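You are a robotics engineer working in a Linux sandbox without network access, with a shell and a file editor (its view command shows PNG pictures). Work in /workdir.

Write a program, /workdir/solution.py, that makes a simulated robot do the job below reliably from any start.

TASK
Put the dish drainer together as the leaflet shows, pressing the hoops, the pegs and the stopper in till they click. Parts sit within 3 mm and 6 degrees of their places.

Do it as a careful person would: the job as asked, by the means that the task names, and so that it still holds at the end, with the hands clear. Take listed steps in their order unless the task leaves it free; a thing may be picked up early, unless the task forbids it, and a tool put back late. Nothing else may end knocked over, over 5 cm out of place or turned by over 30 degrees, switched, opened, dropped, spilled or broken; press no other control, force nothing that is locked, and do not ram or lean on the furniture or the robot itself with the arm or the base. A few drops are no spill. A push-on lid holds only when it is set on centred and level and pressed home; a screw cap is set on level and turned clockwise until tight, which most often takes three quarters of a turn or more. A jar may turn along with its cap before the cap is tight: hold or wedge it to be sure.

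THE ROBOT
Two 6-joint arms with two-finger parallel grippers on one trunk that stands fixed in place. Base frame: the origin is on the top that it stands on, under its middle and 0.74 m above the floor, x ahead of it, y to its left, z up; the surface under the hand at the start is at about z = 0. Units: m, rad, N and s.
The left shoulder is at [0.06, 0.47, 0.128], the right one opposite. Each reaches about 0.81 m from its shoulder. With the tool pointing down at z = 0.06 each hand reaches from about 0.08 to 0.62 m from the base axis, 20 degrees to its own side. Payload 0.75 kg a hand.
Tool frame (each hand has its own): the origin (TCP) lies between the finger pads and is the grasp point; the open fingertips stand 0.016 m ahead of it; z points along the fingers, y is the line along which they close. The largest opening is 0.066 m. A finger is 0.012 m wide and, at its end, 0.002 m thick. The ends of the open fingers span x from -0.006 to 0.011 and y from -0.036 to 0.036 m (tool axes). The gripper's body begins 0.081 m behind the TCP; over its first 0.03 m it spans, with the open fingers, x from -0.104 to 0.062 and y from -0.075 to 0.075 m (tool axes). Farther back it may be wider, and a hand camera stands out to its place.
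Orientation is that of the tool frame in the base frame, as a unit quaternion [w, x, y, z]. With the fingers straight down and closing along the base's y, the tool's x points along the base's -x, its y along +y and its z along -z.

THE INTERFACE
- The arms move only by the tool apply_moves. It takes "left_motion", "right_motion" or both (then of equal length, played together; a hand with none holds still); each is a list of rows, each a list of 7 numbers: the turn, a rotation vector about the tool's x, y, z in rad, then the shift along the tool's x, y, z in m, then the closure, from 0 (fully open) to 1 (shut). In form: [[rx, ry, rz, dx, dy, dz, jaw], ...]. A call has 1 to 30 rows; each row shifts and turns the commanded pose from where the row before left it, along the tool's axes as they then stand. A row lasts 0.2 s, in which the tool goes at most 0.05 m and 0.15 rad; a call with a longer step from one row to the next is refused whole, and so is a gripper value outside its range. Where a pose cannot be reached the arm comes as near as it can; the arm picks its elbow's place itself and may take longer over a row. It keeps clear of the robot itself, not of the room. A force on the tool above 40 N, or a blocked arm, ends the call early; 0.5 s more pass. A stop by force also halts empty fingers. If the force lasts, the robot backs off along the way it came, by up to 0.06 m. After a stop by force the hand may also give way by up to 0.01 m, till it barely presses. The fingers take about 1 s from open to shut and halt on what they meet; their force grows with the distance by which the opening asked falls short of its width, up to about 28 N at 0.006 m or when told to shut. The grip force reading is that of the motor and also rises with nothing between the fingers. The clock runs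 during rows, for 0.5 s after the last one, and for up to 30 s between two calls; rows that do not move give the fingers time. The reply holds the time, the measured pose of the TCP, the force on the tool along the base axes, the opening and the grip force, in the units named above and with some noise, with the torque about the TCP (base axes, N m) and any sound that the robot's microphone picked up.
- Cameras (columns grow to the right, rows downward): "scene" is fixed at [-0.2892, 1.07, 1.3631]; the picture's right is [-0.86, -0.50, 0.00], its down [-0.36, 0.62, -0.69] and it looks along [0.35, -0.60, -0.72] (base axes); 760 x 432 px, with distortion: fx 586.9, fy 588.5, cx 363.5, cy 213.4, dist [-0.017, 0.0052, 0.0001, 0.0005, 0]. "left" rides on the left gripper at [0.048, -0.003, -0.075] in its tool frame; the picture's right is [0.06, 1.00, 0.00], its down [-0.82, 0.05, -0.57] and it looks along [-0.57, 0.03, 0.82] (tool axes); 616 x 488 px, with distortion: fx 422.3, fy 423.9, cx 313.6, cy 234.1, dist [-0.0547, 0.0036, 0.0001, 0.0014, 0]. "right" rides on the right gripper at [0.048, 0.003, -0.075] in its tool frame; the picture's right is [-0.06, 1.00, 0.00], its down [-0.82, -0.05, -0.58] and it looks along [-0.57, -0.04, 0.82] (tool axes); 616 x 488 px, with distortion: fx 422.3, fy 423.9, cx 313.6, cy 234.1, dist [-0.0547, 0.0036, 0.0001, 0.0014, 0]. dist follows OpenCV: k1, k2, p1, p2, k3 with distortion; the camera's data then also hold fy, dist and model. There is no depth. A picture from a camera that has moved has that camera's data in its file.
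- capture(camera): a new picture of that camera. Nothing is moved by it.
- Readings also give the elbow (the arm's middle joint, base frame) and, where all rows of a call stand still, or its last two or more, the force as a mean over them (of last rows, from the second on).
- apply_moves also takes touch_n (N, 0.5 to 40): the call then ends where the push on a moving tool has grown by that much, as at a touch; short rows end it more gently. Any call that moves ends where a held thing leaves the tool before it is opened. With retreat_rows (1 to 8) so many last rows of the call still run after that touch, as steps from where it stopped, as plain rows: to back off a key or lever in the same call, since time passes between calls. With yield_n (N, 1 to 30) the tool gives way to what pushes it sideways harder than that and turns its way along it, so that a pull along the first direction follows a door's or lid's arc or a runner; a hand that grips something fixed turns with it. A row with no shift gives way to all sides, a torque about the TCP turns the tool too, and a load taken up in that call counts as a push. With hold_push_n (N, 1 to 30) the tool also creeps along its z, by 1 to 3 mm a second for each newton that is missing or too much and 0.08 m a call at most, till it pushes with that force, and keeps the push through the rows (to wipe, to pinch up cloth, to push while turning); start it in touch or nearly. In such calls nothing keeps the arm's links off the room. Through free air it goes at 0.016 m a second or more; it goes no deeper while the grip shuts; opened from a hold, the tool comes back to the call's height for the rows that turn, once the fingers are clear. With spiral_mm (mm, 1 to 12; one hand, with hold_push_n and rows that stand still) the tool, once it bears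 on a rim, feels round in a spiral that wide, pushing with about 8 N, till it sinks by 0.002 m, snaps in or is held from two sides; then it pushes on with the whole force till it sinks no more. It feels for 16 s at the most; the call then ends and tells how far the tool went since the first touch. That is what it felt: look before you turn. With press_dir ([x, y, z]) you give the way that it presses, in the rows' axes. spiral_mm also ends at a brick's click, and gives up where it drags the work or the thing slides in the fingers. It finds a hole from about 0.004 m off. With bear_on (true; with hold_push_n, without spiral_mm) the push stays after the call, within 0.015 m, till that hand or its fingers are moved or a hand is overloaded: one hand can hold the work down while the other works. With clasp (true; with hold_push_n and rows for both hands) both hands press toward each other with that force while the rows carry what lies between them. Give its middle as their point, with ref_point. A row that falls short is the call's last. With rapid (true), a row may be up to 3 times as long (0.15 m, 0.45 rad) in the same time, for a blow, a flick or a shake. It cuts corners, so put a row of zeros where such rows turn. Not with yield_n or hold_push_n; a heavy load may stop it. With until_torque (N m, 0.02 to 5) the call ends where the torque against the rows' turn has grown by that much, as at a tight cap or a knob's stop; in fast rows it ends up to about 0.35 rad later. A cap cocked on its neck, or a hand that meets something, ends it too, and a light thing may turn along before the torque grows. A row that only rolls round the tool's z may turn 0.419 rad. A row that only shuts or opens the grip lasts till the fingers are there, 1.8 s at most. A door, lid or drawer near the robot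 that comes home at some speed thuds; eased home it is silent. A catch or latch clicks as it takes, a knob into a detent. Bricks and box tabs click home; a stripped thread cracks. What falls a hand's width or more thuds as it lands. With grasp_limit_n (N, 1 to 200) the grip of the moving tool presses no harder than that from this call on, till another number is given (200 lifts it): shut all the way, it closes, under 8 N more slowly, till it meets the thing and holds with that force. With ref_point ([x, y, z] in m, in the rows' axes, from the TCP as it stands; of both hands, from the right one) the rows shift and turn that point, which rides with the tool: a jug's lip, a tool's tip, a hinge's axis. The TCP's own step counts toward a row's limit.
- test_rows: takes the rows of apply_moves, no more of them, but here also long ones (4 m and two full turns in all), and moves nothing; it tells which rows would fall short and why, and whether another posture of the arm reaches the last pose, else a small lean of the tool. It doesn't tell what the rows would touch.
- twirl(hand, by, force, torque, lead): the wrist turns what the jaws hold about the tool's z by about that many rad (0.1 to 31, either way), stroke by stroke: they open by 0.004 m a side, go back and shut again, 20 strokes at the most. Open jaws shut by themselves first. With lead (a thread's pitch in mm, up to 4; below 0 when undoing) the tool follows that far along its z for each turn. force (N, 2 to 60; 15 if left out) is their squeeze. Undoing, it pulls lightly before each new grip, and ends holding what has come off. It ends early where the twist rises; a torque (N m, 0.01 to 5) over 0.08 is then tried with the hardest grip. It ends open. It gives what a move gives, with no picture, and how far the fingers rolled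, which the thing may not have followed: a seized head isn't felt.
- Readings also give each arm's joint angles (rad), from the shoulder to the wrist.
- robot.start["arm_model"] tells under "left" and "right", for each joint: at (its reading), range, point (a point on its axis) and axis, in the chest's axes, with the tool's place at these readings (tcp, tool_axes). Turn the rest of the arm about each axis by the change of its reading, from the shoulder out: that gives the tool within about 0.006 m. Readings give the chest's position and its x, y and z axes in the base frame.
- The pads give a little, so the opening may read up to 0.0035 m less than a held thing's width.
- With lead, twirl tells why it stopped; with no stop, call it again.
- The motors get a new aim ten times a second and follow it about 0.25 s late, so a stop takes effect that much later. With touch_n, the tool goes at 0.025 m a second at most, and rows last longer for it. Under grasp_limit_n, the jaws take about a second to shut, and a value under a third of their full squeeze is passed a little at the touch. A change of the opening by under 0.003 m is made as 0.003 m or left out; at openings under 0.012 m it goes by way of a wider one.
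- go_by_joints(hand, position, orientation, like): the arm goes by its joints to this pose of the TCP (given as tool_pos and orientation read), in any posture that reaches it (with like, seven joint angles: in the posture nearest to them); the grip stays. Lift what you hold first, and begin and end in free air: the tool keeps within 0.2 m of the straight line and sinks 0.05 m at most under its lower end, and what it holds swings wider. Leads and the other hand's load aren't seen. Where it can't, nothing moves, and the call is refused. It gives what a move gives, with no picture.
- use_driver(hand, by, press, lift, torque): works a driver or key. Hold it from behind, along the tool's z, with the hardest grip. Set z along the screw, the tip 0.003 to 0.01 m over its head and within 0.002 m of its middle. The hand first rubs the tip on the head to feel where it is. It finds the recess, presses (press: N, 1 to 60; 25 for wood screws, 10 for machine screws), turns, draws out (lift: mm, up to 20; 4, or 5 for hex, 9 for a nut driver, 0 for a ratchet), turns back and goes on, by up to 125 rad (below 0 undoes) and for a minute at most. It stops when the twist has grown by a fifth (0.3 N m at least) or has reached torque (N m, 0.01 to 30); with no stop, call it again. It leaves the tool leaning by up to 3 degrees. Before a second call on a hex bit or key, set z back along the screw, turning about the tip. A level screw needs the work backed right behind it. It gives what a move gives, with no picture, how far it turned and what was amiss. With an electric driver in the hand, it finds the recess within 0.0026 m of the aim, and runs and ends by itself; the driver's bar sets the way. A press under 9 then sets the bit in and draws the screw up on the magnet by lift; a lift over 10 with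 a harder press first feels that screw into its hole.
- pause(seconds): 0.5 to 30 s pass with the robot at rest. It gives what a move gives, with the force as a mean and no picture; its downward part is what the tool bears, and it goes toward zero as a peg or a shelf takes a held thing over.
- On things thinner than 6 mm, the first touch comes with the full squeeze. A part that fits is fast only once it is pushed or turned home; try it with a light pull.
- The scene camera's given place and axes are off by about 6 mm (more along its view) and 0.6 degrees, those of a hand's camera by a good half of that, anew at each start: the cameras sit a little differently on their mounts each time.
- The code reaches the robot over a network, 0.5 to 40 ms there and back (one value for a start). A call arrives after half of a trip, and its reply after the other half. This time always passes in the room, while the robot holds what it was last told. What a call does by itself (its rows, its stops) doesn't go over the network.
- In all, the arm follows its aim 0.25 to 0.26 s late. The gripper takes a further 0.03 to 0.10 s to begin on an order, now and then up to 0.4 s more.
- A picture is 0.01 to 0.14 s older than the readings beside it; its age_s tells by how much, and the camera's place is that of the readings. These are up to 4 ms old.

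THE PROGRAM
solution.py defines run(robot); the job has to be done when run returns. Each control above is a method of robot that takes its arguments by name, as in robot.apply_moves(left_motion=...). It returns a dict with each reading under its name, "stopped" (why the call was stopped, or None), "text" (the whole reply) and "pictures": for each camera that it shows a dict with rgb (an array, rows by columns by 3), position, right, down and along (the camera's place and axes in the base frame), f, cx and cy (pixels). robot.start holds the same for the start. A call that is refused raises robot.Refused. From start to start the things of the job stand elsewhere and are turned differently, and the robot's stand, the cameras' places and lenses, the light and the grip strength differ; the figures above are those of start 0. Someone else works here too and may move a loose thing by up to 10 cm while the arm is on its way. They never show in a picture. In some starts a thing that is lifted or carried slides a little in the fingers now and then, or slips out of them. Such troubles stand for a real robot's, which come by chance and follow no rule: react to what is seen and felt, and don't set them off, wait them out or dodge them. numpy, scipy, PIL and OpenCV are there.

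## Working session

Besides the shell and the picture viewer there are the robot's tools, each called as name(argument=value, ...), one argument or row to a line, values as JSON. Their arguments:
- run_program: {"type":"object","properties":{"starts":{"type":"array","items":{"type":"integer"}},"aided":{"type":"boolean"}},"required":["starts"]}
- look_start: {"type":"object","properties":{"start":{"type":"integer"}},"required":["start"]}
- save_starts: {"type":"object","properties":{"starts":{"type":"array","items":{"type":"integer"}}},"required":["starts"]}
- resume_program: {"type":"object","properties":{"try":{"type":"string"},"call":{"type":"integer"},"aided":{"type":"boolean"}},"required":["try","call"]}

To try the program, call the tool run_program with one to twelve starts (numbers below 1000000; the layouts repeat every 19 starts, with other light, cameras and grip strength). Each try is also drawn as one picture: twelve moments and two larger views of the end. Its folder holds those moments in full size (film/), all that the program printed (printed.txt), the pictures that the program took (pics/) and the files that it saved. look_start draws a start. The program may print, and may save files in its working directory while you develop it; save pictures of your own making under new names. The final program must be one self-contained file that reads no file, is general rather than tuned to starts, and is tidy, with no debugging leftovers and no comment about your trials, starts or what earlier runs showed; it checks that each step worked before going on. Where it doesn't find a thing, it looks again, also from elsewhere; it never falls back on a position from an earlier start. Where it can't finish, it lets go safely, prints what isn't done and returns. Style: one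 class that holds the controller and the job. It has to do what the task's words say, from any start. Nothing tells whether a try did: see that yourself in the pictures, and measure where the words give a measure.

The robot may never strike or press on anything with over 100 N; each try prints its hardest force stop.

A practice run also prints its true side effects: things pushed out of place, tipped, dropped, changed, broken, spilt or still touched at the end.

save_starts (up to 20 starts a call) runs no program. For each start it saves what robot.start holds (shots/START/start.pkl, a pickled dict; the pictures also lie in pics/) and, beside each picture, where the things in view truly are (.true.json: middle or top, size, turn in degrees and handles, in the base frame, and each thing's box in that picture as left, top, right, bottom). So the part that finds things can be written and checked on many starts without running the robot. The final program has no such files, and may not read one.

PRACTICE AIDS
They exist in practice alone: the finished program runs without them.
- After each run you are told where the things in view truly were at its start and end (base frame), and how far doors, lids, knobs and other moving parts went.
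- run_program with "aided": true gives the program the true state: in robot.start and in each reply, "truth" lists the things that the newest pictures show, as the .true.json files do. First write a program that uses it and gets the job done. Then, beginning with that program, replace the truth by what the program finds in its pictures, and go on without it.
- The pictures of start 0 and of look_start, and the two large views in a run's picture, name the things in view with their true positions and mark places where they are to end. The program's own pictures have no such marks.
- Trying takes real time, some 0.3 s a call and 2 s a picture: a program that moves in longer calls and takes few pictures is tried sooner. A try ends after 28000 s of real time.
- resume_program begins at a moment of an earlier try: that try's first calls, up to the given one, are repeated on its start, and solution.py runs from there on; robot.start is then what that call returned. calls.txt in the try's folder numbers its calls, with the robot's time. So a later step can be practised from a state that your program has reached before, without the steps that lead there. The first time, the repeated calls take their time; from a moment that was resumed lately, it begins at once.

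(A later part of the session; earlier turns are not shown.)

```bash
cd /workdir && cat src/d_vision.py
```

```text
# ------------------------------------------------------------------ pictures

FINGER_HULLS = [mm(-3, 0, 17, 8, 0, 17, -3, 2.5, 17, 8, 2.5, 17,
                   -24, 7, -45, 18, 5, -33, -24, 28, -45, 18, 24, -33),
                mm(18, 5, -31, 18, 29, -31, 25, 5, -41, 25, 30, -41, -24, 7, -45, -24, 28, -45,
                   -18, 7, -62, -18, 30, -62, 21, 7, -62, 21, 30, -62)]
BINS = 16
END_FOR_END = pose(about(0, np.pi))
MOUTH = np.flatnonzero(length(HOLDER.form.edges[:, 9:12]) == 0)


def camera_pose(picture):
    U, _, V = np.linalg.svd(np.c_[picture["right"], picture["down"], picture["along"]])
    return pose(U @ V, picture["position"])


def make_view(picture, cam):
    """A picture prepared for measuring, with the camera's pose `cam`."""
    rgb = np.asarray(picture["rgb"])
    smooth = cv2.GaussianBlur(rgb.astype(np.float32), (0, 0), 0.7)
    return Record(rgb=rgb, smooth=smooth, cam=cam,
                  focal=(float(picture["f"]), float(picture.get("fy", picture["f"]))),
                  centre=(float(picture["cx"]), float(picture["cy"])),
                  dist=[float(k) for k in picture.get("dist", np.zeros(5))],
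                  size=rgb.shape[1::-1], free=np.ones(rgb.shape[:2], bool))


def moved_view(view, cam):
    return Record(**{**vars(view), "cam": cam})


def pixels(view, x, y, z):
    """Pixels of points in the camera's frame; those behind it fall far outside the picture."""
    k1, k2, p1, p2, k3 = view.dist
    x, y = x / np.maximum(z, 1e-3), y / np.maximum(z, 1e-3)
    r2 = np.minimum(x * x + y * y, 2.0)
    g = 1 + r2 * (k1 + r2 * (k2 + r2 * k3))
    cross = 2 * np.clip(x * y, -1, 1)
    u = (x * g + p1 * cross + p2 * (r2 + 2 * np.minimum(x * x, 2))) * view.focal[0] + view.centre[0]
    v = (y * g + p2 * cross + p1 * (r2 + 2 * np.minimum(y * y, 2))) * view.focal[1] + view.centre[1]
    return np.stack([np.where(z > 5e-3, u, -1e4), v], -1)


def project(view, P):
    return pixels(view, *np.moveaxis((P - view.cam[:3, 3]) @ view.cam[:3, :3], -1, 0))


def in_picture(view, uv, margin=3):
    """Which pixels lie in the picture and are not covered."""
    u, v = uv[..., 0], uv[..., 1]
    inside = (np.minimum(u, v) > margin) & (u < view.size[0] - 1 - margin) & (v < view.size[1] - 1 - margin)
    return inside & view.free[(v * inside + 0.5).astype(int), (u * inside + 0.5).astype(int)]


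def covered(view, hulls, margin):
    """The view without the pixels that these convex bodies, given by their corners, cover."""
    mask = np.zeros(view.free.shape, np.uint8)
    for corners in hulls:
        uv = project(view, corners)
        uv = np.clip(uv[uv[:, 0] > -9e3], -4e3, 4e3)
        if len(uv):
            cv2.fillConvexPoly(mask, cv2.convexHull(uv.round().astype(np.int32)), 1)
    return Record(**{**vars(view), "free": view.free & (cv2.dilate(mask, disc(margin)) == 0)})


def finger_hulls(tool, opening):
    return [at(tool, (piece.reshape(-1, 3) + EY * opening / 2) * (1, side, 1))
            for piece, side in itertools.product(FINGER_HULLS, (1, -1))]


def solid_hulls(solids):
    return at(solids.poses, solids.half[:, None] * list(itertools.product((1, -1), repeat=3)))


def disc(radius):
    return cv2.getStructuringElement(cv2.MORPH_ELLIPSE, (2 * radius + 1,) * 2)


def edge_pixels(view, form, k, M, P, out):
    """Pixels of the edge points and the picture's normals there, toward the brighter side."""
    R, P = M[..., :3, :3].swapaxes(-1, -2), at(M, P)
    uv = project(view, P)
    normal = unit(project(view, P + 1e-4 * form.edges[k, 3:6] @ R) - uv)[..., ::-1] * (1, -1)
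    side = np.sum((project(view, P + 1e-4 * out @ R) - uv) * normal, -1) * form.edges[k, 12]
    return P, uv, normal * np.where(side > 0, -1, 1)[..., None]


def samples(view, form, M, around=None):
    """The numbers of the edge points of a shape at pose M that the view can see."""
    k, P, _ = visible_edges(form, at(inv(M), view.cam[:3, 3]),
                            lambda P: in_picture(view, project(view, at(M, P))))
    if around is not None:
        eye, P = view.cam[:3, 3], at(M, P)
        k = k[~hidden(around, eye, P, 0.5 * MM) & ~behind_balls(around.balls, eye, P)]
    return k


def expect(view, form, k, M):
    """Pixels and normals of some edge points, and how they move as the shape is nudged."""
    P, out, _ = edges_from(form, at(inv(M), view.cam[:3, 3]))
    P, uv, normal = edge_pixels(view, form, k, M, P[k], out[k])
    pull = np.sum((project(view, P + 1e-5 * np.eye(3)[:, None]) - uv) * normal, 2).T / 1e-5
    return uv, normal, np.c_[pull, np.cross(P - M[:3, 3], pull)]


def measure(view, form, k, M, reach):
    """How far, in pixels, the picture's edges lie from the shape's, and how strong they are."""
    uv, normal, J = expect(view, form, k, M)
    s = np.arange(-reach - 1.5, reach + 1.6, 0.5)
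    grid = (uv[:, None, None] + s[:, None] * normal[:, None, None]
            + np.array([-1, 0, 1])[:, None, None] * (normal[:, ::-1] * (1, -1))[:, None, None])
    colours = cv2.remap(view.smooth, grid.reshape(-1, len(s), 2).astype(np.float32), None,
                        cv2.INTER_CUBIC, borderMode=cv2.BORDER_REPLICATE)
    profile = colours.reshape(len(k), 3, len(s), 3).mean(1)
    change = profile[:, 2:] - profile[:, :-2]
    tint = form.edges[k, 13].astype(int)
    slope = np.where(tint[:, None] == WHITE, length(change @ TINTS[[WHITE, GREY]].T),
                     np.einsum("nsc,nc->ns", change, TINTS[tint]))
    before, top, after, s = slope[:, :-2], slope[:, 1:-1], slope[:, 2:], s[2:-2]
    merit = np.minimum(top, 12 + 0.15 * top) * np.exp(-(s / reach) ** 2)
    merit *= (top >= before) & (top > after) & (top > 1.5)
    best = np.arange(len(k)), merit.argmax(1)
    bend = np.minimum(before[best] - 2 * top[best] + after[best], -1e-6)
    found = (merit[best] > 0) & in_picture(view, uv, 1)
    offset = np.where(found, s[best[1]] + 0.25 * (before[best] - after[best]) / bend, 0)
    return offset, top[best] * found, J * found[:, None]


def fit(views, form, start, prior, around=None, reaches=(8, 5, 3, 2, 2)):
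    """Fits a shape's pose to the edges in the views, held toward `start` by the prior. Tells
    how many edge points should show, and how many of them and what share were hit."""
    M = start
    for step, reach in enumerate(reaches):
        if step % 2 == 0:
            seen = [(view, samples(view, form, M, around)) for view in views]
        found = [measure(view, form, k, M, reach) for view, k in seen if len(k)]
        if not found:
            return Record(pose=start, shown=0, hits=0, share=0.0, merit=0.0)
        offset, strength, J = (np.concatenate(column) for column in zip(*found))
        trust, d = np.minimum(strength / 10, 1) ** 2, np.zeros(6)
        for scale in (0.7, 0.4, 0.25, 0.25):
            weight = trust / (1 + ((offset - J @ d) / (scale * reach)) ** 2) ** 2
            info = J.T @ (J * weight[:, None])
            d = np.linalg.solve(info + prior, J.T @ (weight * offset) + prior @ gap(start, M))
        M = nudge(M, d)
    good = (strength > 2.5) & (np.abs(offset - J @ d) < 1)
    return Record(pose=M, shown=len(good), hits=int(good.sum()), share=good.mean(),
                  merit=good.sum() * good.mean() ** 2)


def edge_maps(view, tint, blur):
    """How much each pixel's surroundings look like an edge of each direction, from 0 to 255."""
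    image = cv2.GaussianBlur(view.smooth, (0, 0), 0.9)
    slopes = np.array([[cv2.Sobel(image @ TINTS[mix], cv2.CV_32F, *order) / 8
                        for order in ((1, 0), (0, 1))]
                       for mix in ((WHITE, GREY) if tint == WHITE else (tint,))])
    sizes = np.hypot(slopes[:, 0], slopes[:, 1]) + 1e-3
    gx, gy = np.where(sizes[0] > sizes[-1], slopes[0], slopes[-1]) / sizes.max(0)
    weight = 255 / (1 + ((3.5 if tint <= WOOD else 7) / sizes.max(0)) ** 2) * view.free
    maps = []
    for a in np.arange(BINS // 2 if tint == WHITE else BINS) * 2 * np.pi / BINS:
        along = gx * np.float32(np.cos(a)) + gy * np.float32(np.sin(a))
        along = along * (along if tint == WHITE else np.maximum(along, 0))
        spread = cv2.dilate((along * along * along * weight).astype(np.uint8), disc(blur // 2))
        maps.append(cv2.GaussianBlur(spread, (0, 0), 0.5 * blur))
    return np.array(maps * (BINS // len(maps)))


def likeness(views, form, blur, most):
    """A function that tells for many poses how well the views bear out `most` of a shape's
    edge points there, from 0 to 1."""
    E = form.edges[np.unique(np.linspace(0, len(form.edges) - 1, most).astype(int))].astype(np.float32)
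    P, along, face, other_face, inside, radius = *np.split(E[:, :12].T, 4), E[:, 12], E[:, 14]
    side = np.cross(along, face + other_face, axis=0)
    tints, layer = np.unique(E[:, 13].astype(int), return_inverse=True)
    maps = [np.array([edge_maps(view, tint, blur) for tint in tints]) for view in views]

    def tally(view, edges, poses):
        C = (inv(view.cam) @ poses).astype(np.float32)
        eye = inv(C)[:, :3, 3].astype(np.float32)
        facing, other, sense = (eye @ v - np.sum(P * v, 0) for v in (face, other_face, side))
        spots, tangents = C[:, :3, :3] @ P + C[:, :3, 3:], C[:, :3, :3] @ along
        out = np.cross(spots, tangents, axis=1)
        out *= (np.where((sense > 0) & (radius == 0), -1, 1).astype(np.float32)
                / np.sqrt(np.sum(out * out, 1) + 1e-12))[:, None]
        uv = pixels(view, *np.moveaxis(spots + radius * out, 1, 0))
        counts = in_picture(view, uv) & (facing * other <= 0) & ((sense <= 0) | (radius == 0))
        u, v = np.moveaxis((uv * counts[..., None] + 0.5).astype(int), -1, 0)
        bins = np.arctan2(-inside * out[:, 1], -inside * out[:, 0]) * (BINS / (2 * np.pi))
        values = edges[layer, np.rint(bins).astype(int) % BINS, v, u]
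        return np.array([np.sum(values * counts, 1) / 255, counts.sum(1)])

    def score(poses):
        total, count = np.hstack([sum(tally(*pair, block) for pair in zip(views, maps))
                                  for block in np.array_split(poses, len(poses) * most // 40000 + 1)])
        return total / (count + 0.15 * len(E) * len(views))
    return score


def best_poses(scores, poses, n, angle=15 * DEG, axes=(0, 2)):
    """The n best of the poses that differ from each other in their places or in these axes."""
    poses, chosen = poses[np.argsort(-scores)[:60 * n]], []
    while len(poses) and len(chosen) < n:
        chosen.append(poses[0].copy())
        alike = np.sum(poses[:, :3, axes] * poses[0, :3][:, axes], 1).min(1) > np.cos(angle)
        poses = poses[~alike | (length(poses[:, :3, 3] - poses[0, :3, 3]) > 0.012)]
    return np.array(chosen)


def best_fit(views, form, poses, blur, prior, around):
    reaches = (1.5 * blur + 1, 1.5 * blur + 1, blur + 2, blur + 1, 4, 3, 2, 2)
    return max((fit(views, form, M, prior, around, reaches) for M in poses),
               key=lambda found: found.merit)


def search(views, form, turns, places, blur, prior, around=None, tries=5, most=100):
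    """The best fit of a shape that starts from one of these rotations and places."""
    poses = pose(turns[:, None], places).reshape(-1, 4, 4)
    scores = likeness(views, form, blur, most)(poses)
    return best_fit(views, form, best_poses(scores, poses, tries), blur, prior, around)


def hunt(views, kind, poses, around, random):
    """The best fit of a part that is reached from any of these rough poses, as they are moved
    at random toward better likeness in ever sharper pictures."""
    axes, finalists = (2,) if len(kind.turns) > 2 else (0, 2), []
    for blur, most, keep in ((9, 40, 400), (5, 80, 120), (3, 160, 50)):
        score = likeness(views, kind.form, blur, most)
        if blur < 9:
            poses = np.concatenate([poses, poses @ END_FOR_END])
        poses = best_poses(score(poses), poses, keep, 2.5 * blur * DEG, axes)
        finalists += list(poses[:6])
        spread = 0.7 * blur * MM * np.repeat((1, 1.6 / kind.size), 3)
        for share in (1, 1, 0.7, 0.7, 0.5, 0.5, 0.3):
            steps = random.normal(size=(16, len(poses), 6)) * spread * share
            steps[0] = 0
            moved = nudge(np.tile(poses, (16, 1, 1)), steps.reshape(-1, 6))
            poses = moved.reshape(16, -1, 4, 4)[score(moved).reshape(16, -1).argmax(0), range(len(poses))]
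    finalists += list(best_poses(score(poses), poses, 10, 8 * DEG, axes))
    return best_fit(views, kind.form, finalists, 3, stiffness(5 * MM, 15 * DEG), around)


def mouth_evidence(views, M, around):
    """How well the views bear out the mouth of a holder at pose M; a plain face counts against."""
    seen = [(view, np.intersect1d(samples(view, HOLDER.form, M, around), MOUTH)) for view in views]
    return sum(np.sum((measure(view, HOLDER.form, k, M, 2)[1] > 8) - 0.3) for view, k in seen if len(k))


def either_end(views, kind, found, around):
    """A holder's outline is the same end for end, so its fit is turned to where its mouth shows."""
    if kind is not HOLDER:
        return found
    other = fit(views, kind.form, found.pose @ END_FOR_END, stiffness(MM, DEG), around, (3, 2, 2))
    turned = mouth_evidence(views, other.pose, around) > mouth_evidence(views, found.pose, around) + 5
    marks = {key: max(vars(found)[key], vars(other)[key]) for key in ("shown", "hits", "share", "merit")}
    return Record(pose=other.pose if turned else found.pose, **marks)


def coloured(views, tint, places):
    """For each place, the share of the views that show it in this colour."""
    yes, seen = np.zeros((2, len(places)))
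    for view in views:
        uv = project(view, places)
        inside = in_picture(view, uv)
        colours = np.log(view.smooth[tuple(uv[inside].round().astype(int).T[::-1])] + 8)
        (r, g, b), shade = colours.T, colours - np.log(np.percentile(view.rgb[::8, ::8], 85, (0, 1)) + 8)
        yes[inside] += {RED: (r - g > 0.75) & (g - b < 0.5), TEAL: g - r > 0.25,
                        ORANGE: (r - g > 0.3) & (g - b > 0.38) & (r - b > 0.76) & (r > 4.9),
                        WHITE: (shade.min(1) > -0.85) & (np.ptp(shade, axis=1) < 0.3)}[tint]
        seen[inside] += 1
    return yes / (seen + 0.5)


def resting(kind, spots, solids, random):
    """Poses in which a part might come to rest over these spots. It is let down on the solids,
    upright or turned at random, and unless upright it is tipped the way that it sinks."""
    corner, cell = spots[:, :2].min(0) - 0.1, 4 * MM
    heights = np.zeros((np.ptp(spots[:, :2], axis=0) // cell + 0.21 // cell).astype(int), np.float32)
    for hull in sorted(solid_hulls(solids), key=lambda hull: hull[:, 2].max()):
        if 0 < hull[:, 2].max() < 0.14:
            cells = np.rint((hull[:, :2] - corner) / cell).astype(np.int32)[:, ::-1]
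            cv2.fillConvexPoly(heights, cv2.convexHull(cells), float(hull[:, 2].max()))

    def height(R, spots):
        P = R @ kind.skin[:, :3].T
        cells = np.rint((P[:, :2] + (spots[:, :2] - corner)[..., None]) / cell).astype(int)
        return np.max(heights[cells[:, 0], cells[:, 1]] + kind.skin[:, 3] - P[:, 2], 1)

    poses = []
    for n, block in enumerate(np.array_split(spots, len(spots) // 2000 + 4)):
        standing = n % 4 == 0
        R = rot(random.normal(0, 0.08 if standing else 2, block.shape))
        R = R @ about(2, random.uniform(0, 2 * np.pi, len(block)))
        low = height(R, block)
        for step in () if standing else np.geomspace(0.5, 0.04, 14):
            tipped = rot(random.normal(0, step, block.shape) * (1, 1, 0)) @ R
            lower = height(tipped, block)
            better = lower < low
            R[better], low[better] = tipped[better], lower[better]
        poses.append(pose(R, np.c_[block[:, :2], low]))
    return np.concatenate(poses)


def rough_poses(views, kind, middle, reach, solids, random, n):
    """Where to begin the hunt for a part: a white one wherever it could rest, another
    wherever the views show its colour."""
    if kind.tint == WHITE:
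        poses = resting(kind, middle + random.uniform(-reach, reach, (n, 3)), solids, random)
        if kind is HOLDER:
            return poses
        white = sum(coloured(views, WHITE, at(poses, z * EZ)) for z in mm(-40, -15, 15, 40))
        return poses[white >= np.quantile(white, 0.6)]
    places = grid(np.r_[middle[:2], 0.07], (reach, reach, 0.066), 0.004)
    votes = coloured(views, kind.tint, places) ** 8 + 1e-30
    places = places[random.choice(len(places), n, p=votes / votes.sum())]
    own = kind.patch[random.integers(len(kind.patch), size=(2, n))].mean(0)
    poses = pose(rot(random.normal(0, 2, (n, 3))), places) @ shift(-own)
    return poses[(poses[:, 2] @ np.c_[kind.skin[:, :3], np.ones(len(kind.skin))].T).min(1) > -8 * MM]


def believable(views, kind, found, around, hits, share, colour=0.55):
    """Whether a fit has enough edges, is not sunk in other things and, unless the part is
    hollow, has its colour."""
    sunk = solid_gaps(around, placed(found.pose, kind.balls)) < -4 * MM
    body = at(found.pose, (kind.patch + kind.patch.mean(0)) / 2)
    return (found.hits > hits and found.share > share and sunk.mean() < 0.4
            and (kind is HOLDER or coloured(views, kind.tint, body).mean() > colour))
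```

```bash
cd /workdir && sed -n 112,176p src/b_shape.py; sed -n 1,75p src/c_parts.py
```

```text
    gaps = np.full(len(flat), most)
    near = cdist(solids.poses[:, :3, 3], flat[:, :3]) - flat[:, 3]
    s, b = np.nonzero(near < length(solids.half)[:, None] + most)
    L = np.abs(np.einsum("ni,nij->nj", flat[b, :3] - solids.poses[s, :3, 3],
                         solids.poses[s, :3, :3]))
    k = solids.round[s]
    L[k, 0] = np.hypot(L[k, 0], L[k, 1])
    L -= solids.half[s]
    L[k, 1] = -1
    np.minimum.at(gaps, b, length(np.maximum(L, 0)) + np.minimum(L.max(1), 0) - flat[b, 3])
    return gaps.reshape(balls.shape[:-1])


def hidden(solids, eye, P, grow):
    """Which of the points the solids, grown by `grow`, hide from the eye."""
    if not len(solids.half) or not len(P):
        return np.zeros(len(P), bool)
    o = in_solids(solids, eye[None])
    d = (P - eye)[None] @ solids.poses[:, :3, :3]
    d[np.abs(d) < 1e-9] = 1e-9
    half = np.maximum(solids.half + grow, 1e-5)[:, None]
    t0, t1 = (-half - o) / d, (half - o) / d
    near, far = np.minimum(t0, t1).max(2), np.maximum(t0, t1).min(2)
    k = solids.round
    a, b = np.sum(d[k, :, :2] ** 2, 2), np.sum(d[k, :, :2] * o[k, :, :2], 2)
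    root = np.sqrt(np.maximum(b * b - a * (np.sum(o[k, :, :2] ** 2, 2) - half[k, :, 0] ** 2), 0))
    near[k], far[k] = np.maximum(near[k], (-b - root) / a), np.minimum(far[k], (-b + root) / a)
    return ((near < far) & (near < 1) & (far > 0)).any(0)


def behind_balls(balls, eye, P):
    """Which of the points the balls hide from the eye."""
    far, centre = length(P - eye), balls[:, :3] - eye
    along = unit(P - eye) @ centre.T
    inside = np.sum(centre ** 2, 1) - along ** 2 < balls[:, 3] ** 2
    return (inside & (along > 0) & (along < far[:, None] + balls[:, 3])).any(1)


def edges_from(form, eye):
    """Edge points and outward directions for an eye in the shape's frame, and which count."""
    E = form.edges
    P, out = E[:, :3].copy(), E[:, 6:9] + E[:, 9:12]
    w = eye - P
    counts = np.sum(w * E[:, 6:9], 1) * np.sum(w * E[:, 9:12], 1) <= 0
    k = E[:, 14] > 0
    along, radius = E[k, 3:6], E[k, 14:]
    w = w[k] - np.sum(w[k] * along, 1, keepdims=True) * along
    ratio = np.minimum(radius / np.maximum(length(w), 1e-9)[:, None], 0.99)
    out[k] = ratio * unit(w) + np.sqrt(1 - ratio ** 2) * np.cross(along, unit(w))
    P[k] += radius * out[k]
    return P, out, counts & (np.sum(out * (E[:, 6:9] + E[:, 9:12]), 1) >= 0)


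def visible_edges(form, eye, among=None):
    """Numbers, places and outward directions of the edge points that show from the eye."""
    P, out, counts = edges_from(form, eye)
    k = np.flatnonzero(counts if among is None else counts & among(P))
    if form.plain:
        ray = unit(P[k] - eye)
        aside = np.cross(ray, form.edges[k, 3:6])
        aside = unit(aside * np.sum(aside * out[k], 1, keepdims=True))
        k = k[~hidden(form, eye, P[k] + 1.2 * MM * aside + 0.2 * ray, 0.0)]
    else:
        k = k[~hidden(form, eye, P[k], -0.5 * MM)]
    return k, P[k], out[k]


# ------------------------------------------------------------------ the kit
# The base's frame: x along its rails toward the pockets, y toward the pegs, z up; its origin
# lies BASE_LEVEL over the table. A part's frame lies in its middle, with z up when it is seated.

BASE_LEVEL = 2 * MM
PEG_SOCKETS = [mm(-145 + 66 * i, 85, 31.7) for i in range(4)]
HOOP_SOCKETS = [mm(-150 + 35 * i, -50, 30.7) for i in range(7)]
DRAIN = mm(135, 93, 13.3)
POCKETS = [mm(133.3, 13, 5), mm(133.3, -77.2, 5)]
POCKET_TOP = 36 * MM
BASE_HALF = mm(180, 130)


def socket(top, foot, radius, bore, n):
    return (tube(np.r_[top[:2], foot], top - mm(0, 0, 2), radius)
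            + ring(top, radius, n + 4, 1, GREY) + ring(top - mm(0, 0, 1.3), bore, n, -1, GREY))


def base_shape():
    items = []
    for first, last, y in ((-167.1, 75.1, 85), (-165, 75, 0), (-165, 75, -100)):
        centre, half = mm((first + last) / 2, y, 0), mm((last - first) / 2, 7.45)
        items += box(centre - np.r_[half, 0], centre + np.r_[half, 16.8 * MM])
        items += frame(centre + mm(0, 0, 16.8), half, (28, 2), -1, GREY, EZ)
        items += frame(centre + mm(0, 0, 5.2), half, (28, 2), -1, GREY, -EZ)
    for top in PEG_SOCKETS:
        items += socket(top, 16 * MM, 7.3 * MM, 4.12 * MM, 12)
    for top, side in itertools.product(HOOP_SOCKETS, (50, -50)):
        items += socket(top + mm(0, side, 0), 16 * MM, 6.9 * MM, 3.07 * MM, 10)
    items += socket(DRAIN, 0, 14.5 * MM, 9.03 * MM, 20)
    for floor in POCKETS:
        items += walls(floor, mm(30.9, 39.5), POCKET_TOP - floor[2], 2 * MM)
        items += frame(floor + mm(0, 0, 31), mm(30.9, 39.5), (8, 10), -1, GREY, EZ)
        items += frame(floor + mm(0, 0, 0.2), mm(30.9, 39.5), (8, 10), -1, GREY, -EZ)
        items += frame(floor + mm(0, 0, 0.2), mm(28.9, 37.5), (8, 10), 1, GREY)
    items += frame(mm(0, 0, 22), mm(177.4, 127.3), (24, 18), -1, GREY, cut=20 * MM)
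    items += walls(mm(0, 0, 0), BASE_HALF, 21.5 * MM, 2.2 * MM)
    return shape(items + box(np.r_[-BASE_HALF, 0], np.r_[BASE_HALF, 4.5 * MM]))


def drum(low, high, radius, n, m, inside, tint):
    """An upright cylinder with n points on each side and m round each end."""
    low, high = mm(0, 0, low), mm(0, 0, high)
    return (bar(low + mm(0, 0, 0.3), high - mm(0, 0, 0.3), radius * MM, n, inside, tint)
            + ring(low, radius * MM, m, inside, tint, -EZ)
            + ring(high, radius * MM, m, inside, tint, EZ))


def block(lo, hi, n, inside, tint, bevel=0.0):
    return box(lo, hi) + outline(lo, hi, n, inside, tint, bevel)


def peg_shape():
    return shape(drum(-38, 49.5, 6.55, 18, 12, 1, WHITE) + drum(49.5, 52.5, 4.7, 0, 8, 1, WHITE)
                 + drum(-52.5, -38, 3.9, 3, 8, 1, WHITE), plain=True)


def hoop_shape(height, tint):
    top, turn = height / 2 - 6, np.linspace(0, np.pi / 2, 5)
    items = block(mm(-6, -27.2, top - 6), mm(6, 27.2, top + 6), (3, 10, 3), 1, tint, 0.45 * MM)
    for side in (1, -1):
        corner = mm(0, 36, top - 14) + 14 * MM * np.c_[0 * turn, np.cos(turn), np.sin(turn)]
        wire = np.vstack([mm(0, 50, -height / 2), corner, mm(0, 27.2, top)]) * (1, side, 1)
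        for a, b in zip(wire, wire[1:]):
            items += bar(a, b, 2.68 * MM, int(length(b - a) / 0.005), -1, GREY)
    return shape(items, plain=True)


def holder_shape():
    half, rim, corner = mm(27.1, 36.1), mm(0, 0, 46.9), 4.5 * MM
    items = walls(mm(0, 0, -47.2), half, 94.4 * MM, 3 * MM, 3 * MM)
    items += box(mm(-24, -33, -47.2), mm(24, 33, -44.5))
    for side in (1, -1):
```

```bash
cd /workdir && cat src/f_job.py
```

```text
# ------------------------------------------------------------------ the job

HOME = {"left": np.array([-0.7, -0.45, 1.75, 0, 1.84, 0]),
        "right": np.array([0.7, -0.45, 1.75, 0, 1.84, 0])}
# How far off the joints' zeros, the camera's mount and the shoulder's place may be.
ERROR_SPREAD = np.r_[np.array([0.6, 0.6, 0.8, 2.5, 2.5, 2.5]) * DEG,
                     mm(3.5, 3.5, 3.5), np.full(3, 0.35 * DEG), mm(4, 4, 2), np.full(3, 0.3 * DEG)]
FLAT = stiffness(mm(20, 20, 1.5), np.array([0.3, 0.3, 6]) * DEG)
LAG_LEEWAY = np.array([0.01, 0.03, 0.02, 0.015, 0.015, 0.012])
HOVER, LIFT = 0.016, 0.04
TOUCH = 9.0
EMPTY = 0.6 * MM
FIRM_PRESSES, MOST_KNOCKS, MOST_SETBACKS = 4, 8, 45
UNITS = np.repeat((1 / MM, 1 / DEG), 3)
MIDDLES = {"base": mm(320, 30, 0), "tray": mm(360, -320, 0), "rack": mm(360, 360, 0)}
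WORK_AREA = np.array([mm(140, -480, 0), mm(530, 490, 0)])
CORNERS = [mm(x, y, 0) for x in (180, 500) for y in (-450, -200, 30, 250, 480)]


class Setback(Exception):
    """A step did not work out and may be tried again, after a new look round `place`, if any."""

    def __init__(self, reason, place=None):
        super().__init__(reason)
        self.place = place


class DeadEnd(Setback):
    """Trying again will not help while things stand as they do."""


class Job:
    """Controls the two arms and puts the drainer together."""

    def __init__(self, robot):
        self.robot = robot
        self.random = np.random.default_rng(1)
        self.arms = self.left, self.right = [self.new_arm(hand) for hand in HANDS]
        self.left.other, self.right.other = self.right, self.left
        self.fixtures = {"table": (TABLE, np.eye(4)), "robot": (STAND, np.eye(4)),
                         "unseen": (UNSEEN, np.eye(4))}
        self.parts, self.doubts, self.seats, self.not_found = [], [], leaflet_seats(), set()
        self.pressed = self.unsure = None
        self.knocks = self.setbacks = self.misses = 0
        self.take_readings(robot.start)

    @property
    def base(self):
        return self.fixtures["base"][1]

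    def new_arm(self, hand):
        picture = self.robot.start["pictures"][hand]
        mount = inv(read_tool(self.robot.start, hand)) @ camera_pose(picture)
        return Record(hand=hand, offsets=np.zeros(6), lag=np.zeros((2, 6)), way=np.zeros(6),
                      aim=None, closure=0.0, stopped=False,
                      given_root=SHOULDER[hand], root=SHOULDER[hand],
                      given_mount=mount, mount=mount, view=make_view(picture, mount), held=None)

    # -------------------------------------------------------------- moving

    def take_readings(self, reply):
        self.reply = reply
        for arm in self.arms:
            arm.q = solve_joints(arm.given_root, read_tool(reply, arm.hand)) + arm.offsets
            arm.tool = tool_at(arm.root, arm.q)
            arm.opening = max(reply[arm.hand + "_opening"], 0.0)
            if arm.held:
                arm.held.pose = arm.tool @ arm.held.in_hand

    def command(self, control, **arguments):
        """Works a control that moves an arm, takes the readings and listens."""
        try:
            self.take_readings(getattr(self.robot, control)(**arguments))
        except self.robot.Refused as refusal:
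            raise Setback(f"{control} was refused: {refusal}") from refusal
        for sound in re.findall("snap|pop", str(self.reply.get("heard"))):
            self.hear(sound)

    def hear(self, sound):
        """A snap tells that the part which is being pressed has gone home. A pop tells that it
        has come out again or, if it was not home, that a part beside the hands has."""
        seat = self.pressed
        if seat and seat.clicks and (sound == "snap" or seat.home):
            seat.home = sound == "snap"
        elif sound == "pop":
            hands = np.vstack([self.balls_of(arm) for arm in self.arms]
                              + [placed(arm.tool, self.load_of(arm)) for arm in self.arms if arm.held])
            home = [seat for seat in self.seats if seat.clicks and seat.home and seat.part]
            home.sort(key=lambda seat: ball_gaps(placed(seat.part.pose, seat.kind.balls), hands).min())
            for seat in home[:3]:
                seat.home, seat.done, seat.presses_left = False, False, 1

    def lags(self, arm, q):
        return rest_lags(arm.root, q) + arm.lag

    def slack_aim(self, arm):
        """The command under which the arm stays where it is without pushing."""
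        return arm.q - arm.offsets - self.lags(arm, arm.q).mean(0)

    def regain_aim(self, arm):
        """Gives the arm an absolute command. Rows only tell steps, whose small errors add up."""
        aim = self.slack_aim(arm)
        M = tool_at(arm.given_root, aim)
        self.command("go_by_joints", hand=arm.hand, position=M[:3, 3].tolist(),
                     orientation=np.roll(Rotation.from_matrix(M[:3, :3]).as_quat(), 1).tolist(),
                     like=self.reply[arm.hand + "_joint angles"])
        arm.aim = aim

    def send(self, arm, aims):
        """Commands a run of joint angles, one row each."""
        aims = np.vstack([arm.aim, aims])
        jumps = gap(tool_at(arm.root, aims[1:]), tool_at(arm.root, aims[:-1]))
        splits = np.maximum(length(jumps[:, :3]) / 0.046, length(jumps[:, 3:]) / 0.14) // 1 + 1
        aims = np.vstack([aims[0]] + [np.linspace(a, b, int(n) + 1)[1:]
                                      for a, b, n in zip(aims, aims[1:], splits)])
        poses = tool_at(arm.given_root, aims)
        steps = inv(poses[:-1]) @ poses[1:]
        rows = np.c_[rotvec(steps[:, :3, :3]), steps[:, :3, 3], np.full(len(steps), arm.closure)]
        for first in range(0, len(rows), 30):
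            self.command("apply_moves", **{arm.hand + "_motion": rows[first:first + 30].tolist()})
            arm.aim = aims[min(first + 30, len(rows))]
            if self.reply["stopped"]:
                arm.aim, arm.stopped = arm.q - arm.offsets, True
                raise Setback(f"the {arm.hand} arm was stopped: {self.reply['stopped']}", arm.tool[:3, 3])

    def follow(self, arm, path, learning=0.4):
        """Leads the joints through these true angles, making up for their friction."""
        lag, anchor, way, aims = arm.q - arm.offsets - arm.aim, arm.q, np.zeros(6), []
        for q, (risen, fallen) in zip(path, self.lags(arm, np.array(path))):
            moved = np.abs(q - anchor) > 0.4e-3
            way, anchor = np.where(moved, np.sign(q - anchor), way), np.where(moved, q, anchor)
            lag = np.select([way > 0, way < 0], [risen, fallen], lag.clip(risen - 0.006, fallen + 0.006))
            aims.append(q - arm.offsets - lag)
        shared = 0.5 * (np.abs(path[-1] - arm.q) > 0.02)
        self.send(arm, aims + aims[-1:])
        miss = np.clip(arm.q - path[-1], -0.012, 0.012)
        arm.lag += learning * miss * np.maximum([way > 0, way < 0], shared)
        arm.lag = arm.lag.clip(-LAG_LEEWAY, LAG_LEEWAY)
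        arm.way = np.where(way != 0, way, arm.way)

    def line(self, arm, M, pace, all_the_way=True, learning=0.4):
        """Moves the tool straight to a pose, `pace` at a row, or else as far as it can reach."""
        d = gap(M, arm.tool)
        n = int(max(length(d[:3]), 0.15 * length(d[3:])) / pace) + 1
        path = solve_joints(arm.root, nudge(arm.tool, np.outer(np.arange(1, n + 1) / n, d)))
        within = np.minimum.accumulate(joint_room(path)) > -0.07
        if all_the_way and not within.all():
            raise Setback(f"the {arm.hand} arm cannot reach along its way")
        if within.any():
            self.follow(arm, path[within], learning)

    def lift(self, arm, height):
        self.line(arm, shift(height * EZ) @ arm.tool, 0.006, all_the_way=False)

    def trim(self, arm, M, points, weights, tries):
        """Trims the joints until the points, which ride on the tool, are where pose M has them:
        until `weights` times their errors are under one. Tells whether they got there."""
        for left in range(tries, -1, -1):
            spots = at(arm.tool, points)
            errors, turn = (at(M, points) - spots) @ weights.T, gap(M, arm.tool)[3:] / (1.1 * DEG)
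            self.note("trim", left, errors.ravel(), turn)
            if max(*length(errors[:, :2]), *np.abs(errors[:, 2]), length(turn)) < 1:
                return True
            if left:
                J, share = [jacobian(arm.root, arm.q, spot) for spot in spots], len(spots) ** -0.5
                step = surest_step(np.vstack([share * weights @ each[:3] for each in J] + [J[0][3:] / (1.1 * DEG)]),
                                   np.r_[share * errors.ravel(), turn], arm.way)
                self.note("step", step * 1e3)
                self.follow(arm, [arm.q + 0.6 * step, arm.q + step], 0.5)
        return False

    def relax(self, arm):
        self.send(arm, np.linspace(arm.aim, self.slack_aim(arm), 4)[1:])

    def set_jaws(self, arm, width):
        closure = float(np.clip(1 - width / OPEN, 0, 1))
        if closure != arm.closure:
            arm.closure = closure
            self.send(arm, [arm.aim])

    def open_up(self, arm):
        """Opens the fingers, so that they hide less from the camera, if there is room."""
        if self.clearance(arm, arm.q[None], self.surroundings(arm), OPEN)[0] > 8 * MM:
            self.set_jaws(arm, OPEN)

    # -------------------------------------------------------------- keeping clear

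    def balls_of(self, arm, q=None, opening=None):
        q = arm.q if q is None else q
        hand = hand_balls(arm.opening if opening is None else opening)
        return np.concatenate([placed(tool_at(arm.root, q), hand), link_balls(arm.root, q)], -2)

    def surroundings(self, arm=None, without=(), with_other=True):
        """All that an arm has to keep clear of, or that hides things from its camera."""
        things = [thing for name, thing in self.fixtures.items() if name not in without]
        things += [(part.kind.form, part.pose) for part in self.parts + self.doubts
                   if part not in without]
        if arm is None or not with_other:
            return gather(things)
        return gather(things, self.balls_of(arm.other))

    def clearance(self, arm, Q, around, opening=None, load=None):
        """For each posture, the gap between the arm, with the balls `load` in its hand, and
        the surroundings."""
        balls = self.balls_of(arm, Q, opening)
        body, forearm = balls[:, 2 * len(FINGER_BALLS):-14], balls[:, -10:-4]
        own = length(body[:, :, None, :3] - forearm[:, None, :, :3]) - body[:, :, None, 3]
        if load is not None:
            balls = np.concatenate([balls, placed(tool_at(arm.root, Q), load)], 1)
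        gaps = solid_gaps(around, balls).min(1)
        if len(around.balls):
            gaps = np.minimum(gaps, ball_gaps(balls, around.balls).min(1))
        return np.where(own.min((1, 2)) > 0.03, gaps, -0.1)

    def load_of(self, arm):
        return placed(arm.held.in_hand, arm.held.kind.balls) if arm.held else None

    def stations(self, arm, q):
        """Postures that draw the hand up or back from q."""
        M = tool_at(arm.root, q)
        ways = [EZ * d for d in (0.03, 0.07, 0.12, 0.18)] + [-M[:3, 2] * d for d in (0.04, 0.1)]
        leaned = q + np.outer((0.15, 0.3, 0.5), (0, -1, 0.3, 0, 0.7, 0))
        return np.vstack([solve_joints(arm.root, shift(ways) @ M), leaned])

    def route(self, arm, goal, around):
        """A way through free air to a posture, as a list of postures, or None."""
        load, ends = self.load_of(arm), np.array([arm.q, goal])
        homes = HOME[arm.hand] + np.outer((arm.q[5], goal[5]), np.eye(6)[5])
        nodes = np.vstack([self.stations(arm, arm.q), self.stations(arm, goal), homes])
        scattered = (ends[self.random.integers(2, size=150)] + (0, -0.25, 0, 0, 0, 0)
                     + self.random.normal(size=(150, 6)) * (0.3, 0.2, 0.3, 0.4, 0.4, 0.6))
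        nodes = np.vstack([nodes[joint_room(nodes) > 0], scattered[joint_room(scattered) > 0][:14]])
        nodes = np.vstack([ends, nodes[self.clearance(arm, nodes, around, load=load) > 0.006]])
        room = self.clearance(arm, ends, around, load=load)
        cost = joint_distance(nodes[:, None], nodes) + 0.02
        tested = np.zeros(cost.shape, bool)
        while True:
            way = cheapest_way(cost)
            if cost[way[:-1], way[1:]].max() > 100:
                return None
            legs = [leg for leg in zip(way, way[1:]) if not tested[leg]]
            if not legs:
                return nodes[way]
            i, j = legs[0]
            Q = np.linspace(nodes[i], nodes[j], int(cost[i, j] / 0.012) + 2)
            gaps = self.clearance(arm, Q, around, load=load)
            near = np.min(room - 1.5 * MM + 0.15 * joint_distance(Q[:, None], ends), 1)
            least = np.min(gaps, where=gaps < near, initial=1.0)
            cost[i, j] += np.interp(least, mm(3, 4, 8, 14, 24), (1000, 2, 0.6, 0.2, 0))
            cost[j, i], tested[i, j], tested[j, i] = cost[i, j], True, True

    def park(self, arm):
        if joint_distance(arm.q, HOME[arm.hand]) > 0.05:
            self.travel(arm, HOME[arm.hand], insist=False)
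            self.regain_aim(arm)

    def travel(self, arm, goal, insist=True):
        """Goes to a posture, slowly where it is tight; the other arm makes way if it must."""
        around = self.surroundings(arm, [arm.held])
        way = None
        if ball_gaps(self.balls_of(arm, goal), around.balls).min() > 0:
            way = self.route(arm, goal, around)
        if way is None:
            if not insist:
                raise Setback(f"there is no free way for the {arm.hand} arm")
            self.park(arm.other)
            return self.travel(arm, goal, insist=False)
        Q = np.vstack([way[0]] + [np.linspace(a, b, int(joint_distance(a, b) / 0.006) + 2)[1:]
                                  for a, b in zip(way, way[1:])])
        gaps = minimum_filter1d(self.clearance(arm, Q, around, load=self.load_of(arm)), 9)
        steps = gap(tool_at(arm.root, Q[1:]), tool_at(arm.root, Q[:-1]))
        sweep_length = np.maximum(length(steps[:, :3]), 0.22 * length(steps[:, 3:]))
        sweep_length = np.maximum(sweep_length, 0.7 * joint_distance(Q[1:], Q[:-1]))
        clock = np.r_[0, np.cumsum(sweep_length / np.clip(0.7 * gaps[1:], 0.006, 0.028) + 1e-6)]
        ticks = np.linspace(0, clock[-1], int(clock[-1]) + 2)[1:]
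        ticks = np.r_[ticks[:-1], ticks[-1] - 0.35 * ticks[0], ticks[-1] - 0.1 * ticks[0], ticks[-1]]
        self.follow(arm, np.stack([np.interp(ticks, clock, joint) for joint in Q.T], 1))

    # -------------------------------------------------------------- looking

    def look(self, arm):
        picture = self.robot.capture(camera=arm.hand)["pictures"][arm.hand]
        given = camera_pose(picture)
        q = solve_joints(arm.given_root, given @ inv(arm.given_mount))
        tool = tool_at(arm.root, q + arm.offsets)
        arm.view = view = covered(make_view(picture, tool @ arm.mount), finger_hulls(tool, arm.opening), 5)
        view.given, view.given_mount = given, inv(read_tool(self.reply, arm.hand)) @ given
        return view

    def viewpoints(self, arm, target, around, distance, slant, most, margin=0.02, n=3000):
        """Clear postures from which the camera looks at `target`, within these ranges of
        distance and of angle from straight down."""
        target = target + np.zeros((n, 3))
        draw = self.random.uniform
        back = (about(2, draw(-np.pi, np.pi, n))
                @ about(1, np.arccos(draw(*np.cos(slant[::-1]), n))))
        R = back @ DOWN @ about(2, draw(-np.pi, np.pi, n)) @ about(0, -(12 if arm.opening > 0.04 else 19) * DEG)
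        cams = pose(R, target + back[:, :, 2] * draw(*distance, (n, 1)))
        Q = solve_joints(arm.root, cams @ inv(arm.mount))
        Q = Q[(joint_room(Q) > 0.06) & (np.abs(Q[:, 3]) < 1.7)]
        Q = Q[np.argsort(joint_distance(Q, arm.q) + draw(0, 0.5, len(Q)))[:4 * most]]
        if len(Q):
            Q = Q[self.clearance(arm, Q, around, load=self.load_of(arm)) > margin][:most]
        if not len(Q):
            raise Setback(f"the {arm.hand} camera finds no place to look from")
        return Q

    # -------------------------------------------------------------- learning the arms' errors

    def calibration_misfit(self, x, sights):
        """What joint offsets, camera mounts and a base pose x leave unexplained of the sights."""
        misfit = [x[3:] / np.tile(ERROR_SPREAD, 2)]
        for arm, errors in zip(self.arms, x[3:].reshape(2, 18)):
            own = [sight for sight in sights if sight.arm is arm]
            if own:
                given, base, spot = (np.array([vars(sight)[key] for sight in own])
                                     for key in ("given", "base", "spot"))
                q = solve_joints(arm.given_root, given @ inv(arm.given_mount)) + errors[:6]
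                seen = (tool_at(nudge(arm.given_root, errors[12:]), q)
                        @ nudge(arm.given_mount, errors[6:12]) @ base)
                d = gap(seen @ shift(spot), upright(x[0], x[1], BASE_LEVEL, x[2]) @ shift(spot))
                misfit.append((d / np.repeat((0.3 * MM, 0.09 * DEG), 3)).ravel())
        return np.concatenate(misfit)

    def sight_base(self, arm, unknown=False):
        """Looks at the base and tells where it lies in the camera's frame, or gives None."""
        view = self.look(arm)
        if unknown:
            turns = about(2, np.arange(0, 360, 5) * DEG)
            places = grid(MIDDLES["base"] + BASE_LEVEL * EZ, (0.18, 0.15, 0), 0.009)
        else:
            turns = about(2, yaw_of(self.base) + np.arange(-10, 11, 2.5) * DEG)
            places = grid(self.base[:3, 3], 0.05, 0.005)
        found = search([view], BASE, turns, places, 8, stiffness(mm(30, 30, 15), 0.06),
                       tries=8 if unknown else 4, most=200)
        if found.hits < 170 or found.share < 0.62:
            return None
        spot = BASE.edges[samples(view, BASE, found.pose), :3].mean(0)
        return Record(arm=arm, view=view, given=view.given, mount=view.given_mount, spot=spot,
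                      base=inv(view.cam) @ found.pose, pose=found.pose)

    def telling_posture(self, arm, x, sights):
        """The posture whose sight of the base would tell most about the arm's errors."""
        targets = at(self.base, self.random.uniform(-1, 1, (3000, 3)) * mm(90, 50, 0))
        Q = self.viewpoints(arm, targets, self.surroundings(arm, with_other=False), (0.17, 0.34),
                            (0, 50 * DEG), 80, 0.04)
        cams = tool_at(arm.root, Q) @ arm.mount
        shown = [in_picture(arm.view, project(moved_view(arm.view, cam),
                                              at(self.base, BASE.edges[:, :3]))) for cam in cams]
        keep = np.mean(shown, 1) > min(0.36, np.median(np.mean(shown, 1)))
        planned = [Record(arm=arm, given=tool_at(arm.given_root, q - arm.offsets) @ arm.given_mount,
                          base=inv(cam) @ self.base, spot=np.zeros(3))
                   for q, cam in zip(Q[keep], cams[keep])]
        known, new = (approx_fprime(x, self.calibration_misfit, 1e-6, group)
                      for group in (sights, planned))
        gain = [np.linalg.slogdet(known.T @ known + J.T @ J)[1]
                for J in new[36:].reshape(-1, 6, len(x))]
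        return Q[keep][np.argmax(gain - 1.5 * joint_distance(Q[keep], arm.q))]

    def calibrate(self):
        """Finds the base, and from many sights of it the errors of the joints and cameras."""
        sights, x = [], np.zeros(39)
        for arm in self.arms:
            self.park(arm.other)
            lost = True
            for _ in range(18):
                if lost:
                    Q = self.viewpoints(arm, MIDDLES["base"], self.surroundings(arm), (0.36, 0.44),
                                        (0, 35 * DEG), 1, 0.04)
                    self.travel(arm, Q[0])
                else:
                    self.travel(arm, self.telling_posture(arm, x, sights))
                sight = self.sight_base(arm, lost and not sights)
                lost = sight is None
                if lost:
                    continue
                if not sights:
                    x[:3] = *sight.pose[:2, 3], yaw_of(sight.pose)
                sight.view = None if len(sights) % 2 else sight.view
                sights.append(sight)
                own = np.array([s.mount for s in sights if s.arm is arm])
                arm.given_mount = nudge(own[0], gap(own, own[0]).mean(0))
                solution = least_squares(self.calibration_misfit, x, args=(sights,), x_scale=0.01,
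                                         loss="soft_l1", f_scale=2)
                x = solution.x
                for each, errors in zip(self.arms, x[3:].reshape(2, 18)):
                    each.offsets, each.mount = errors[:6], nudge(each.given_mount, errors[6:12])
                    each.root = nudge(each.given_root, errors[12:])
                self.fixtures["base"] = BASE, upright(x[0], x[1], BASE_LEVEL, x[2])
                self.fixtures["unseen"] = unseen_beside(self.base), np.eye(4)
                self.take_readings(self.reply)
                self.note("calibrate", arm.hand, len(own), x, solution.fun)
                if len(own) >= 9:
                    break
            if sum(sight.arm is arm for sight in sights) < 5:
                raise Setback(f"the base does not show to the {arm.hand} camera")
        return [moved_view(sight.view, self.base @ inv(sight.base)) for sight in sights if sight.view]
```

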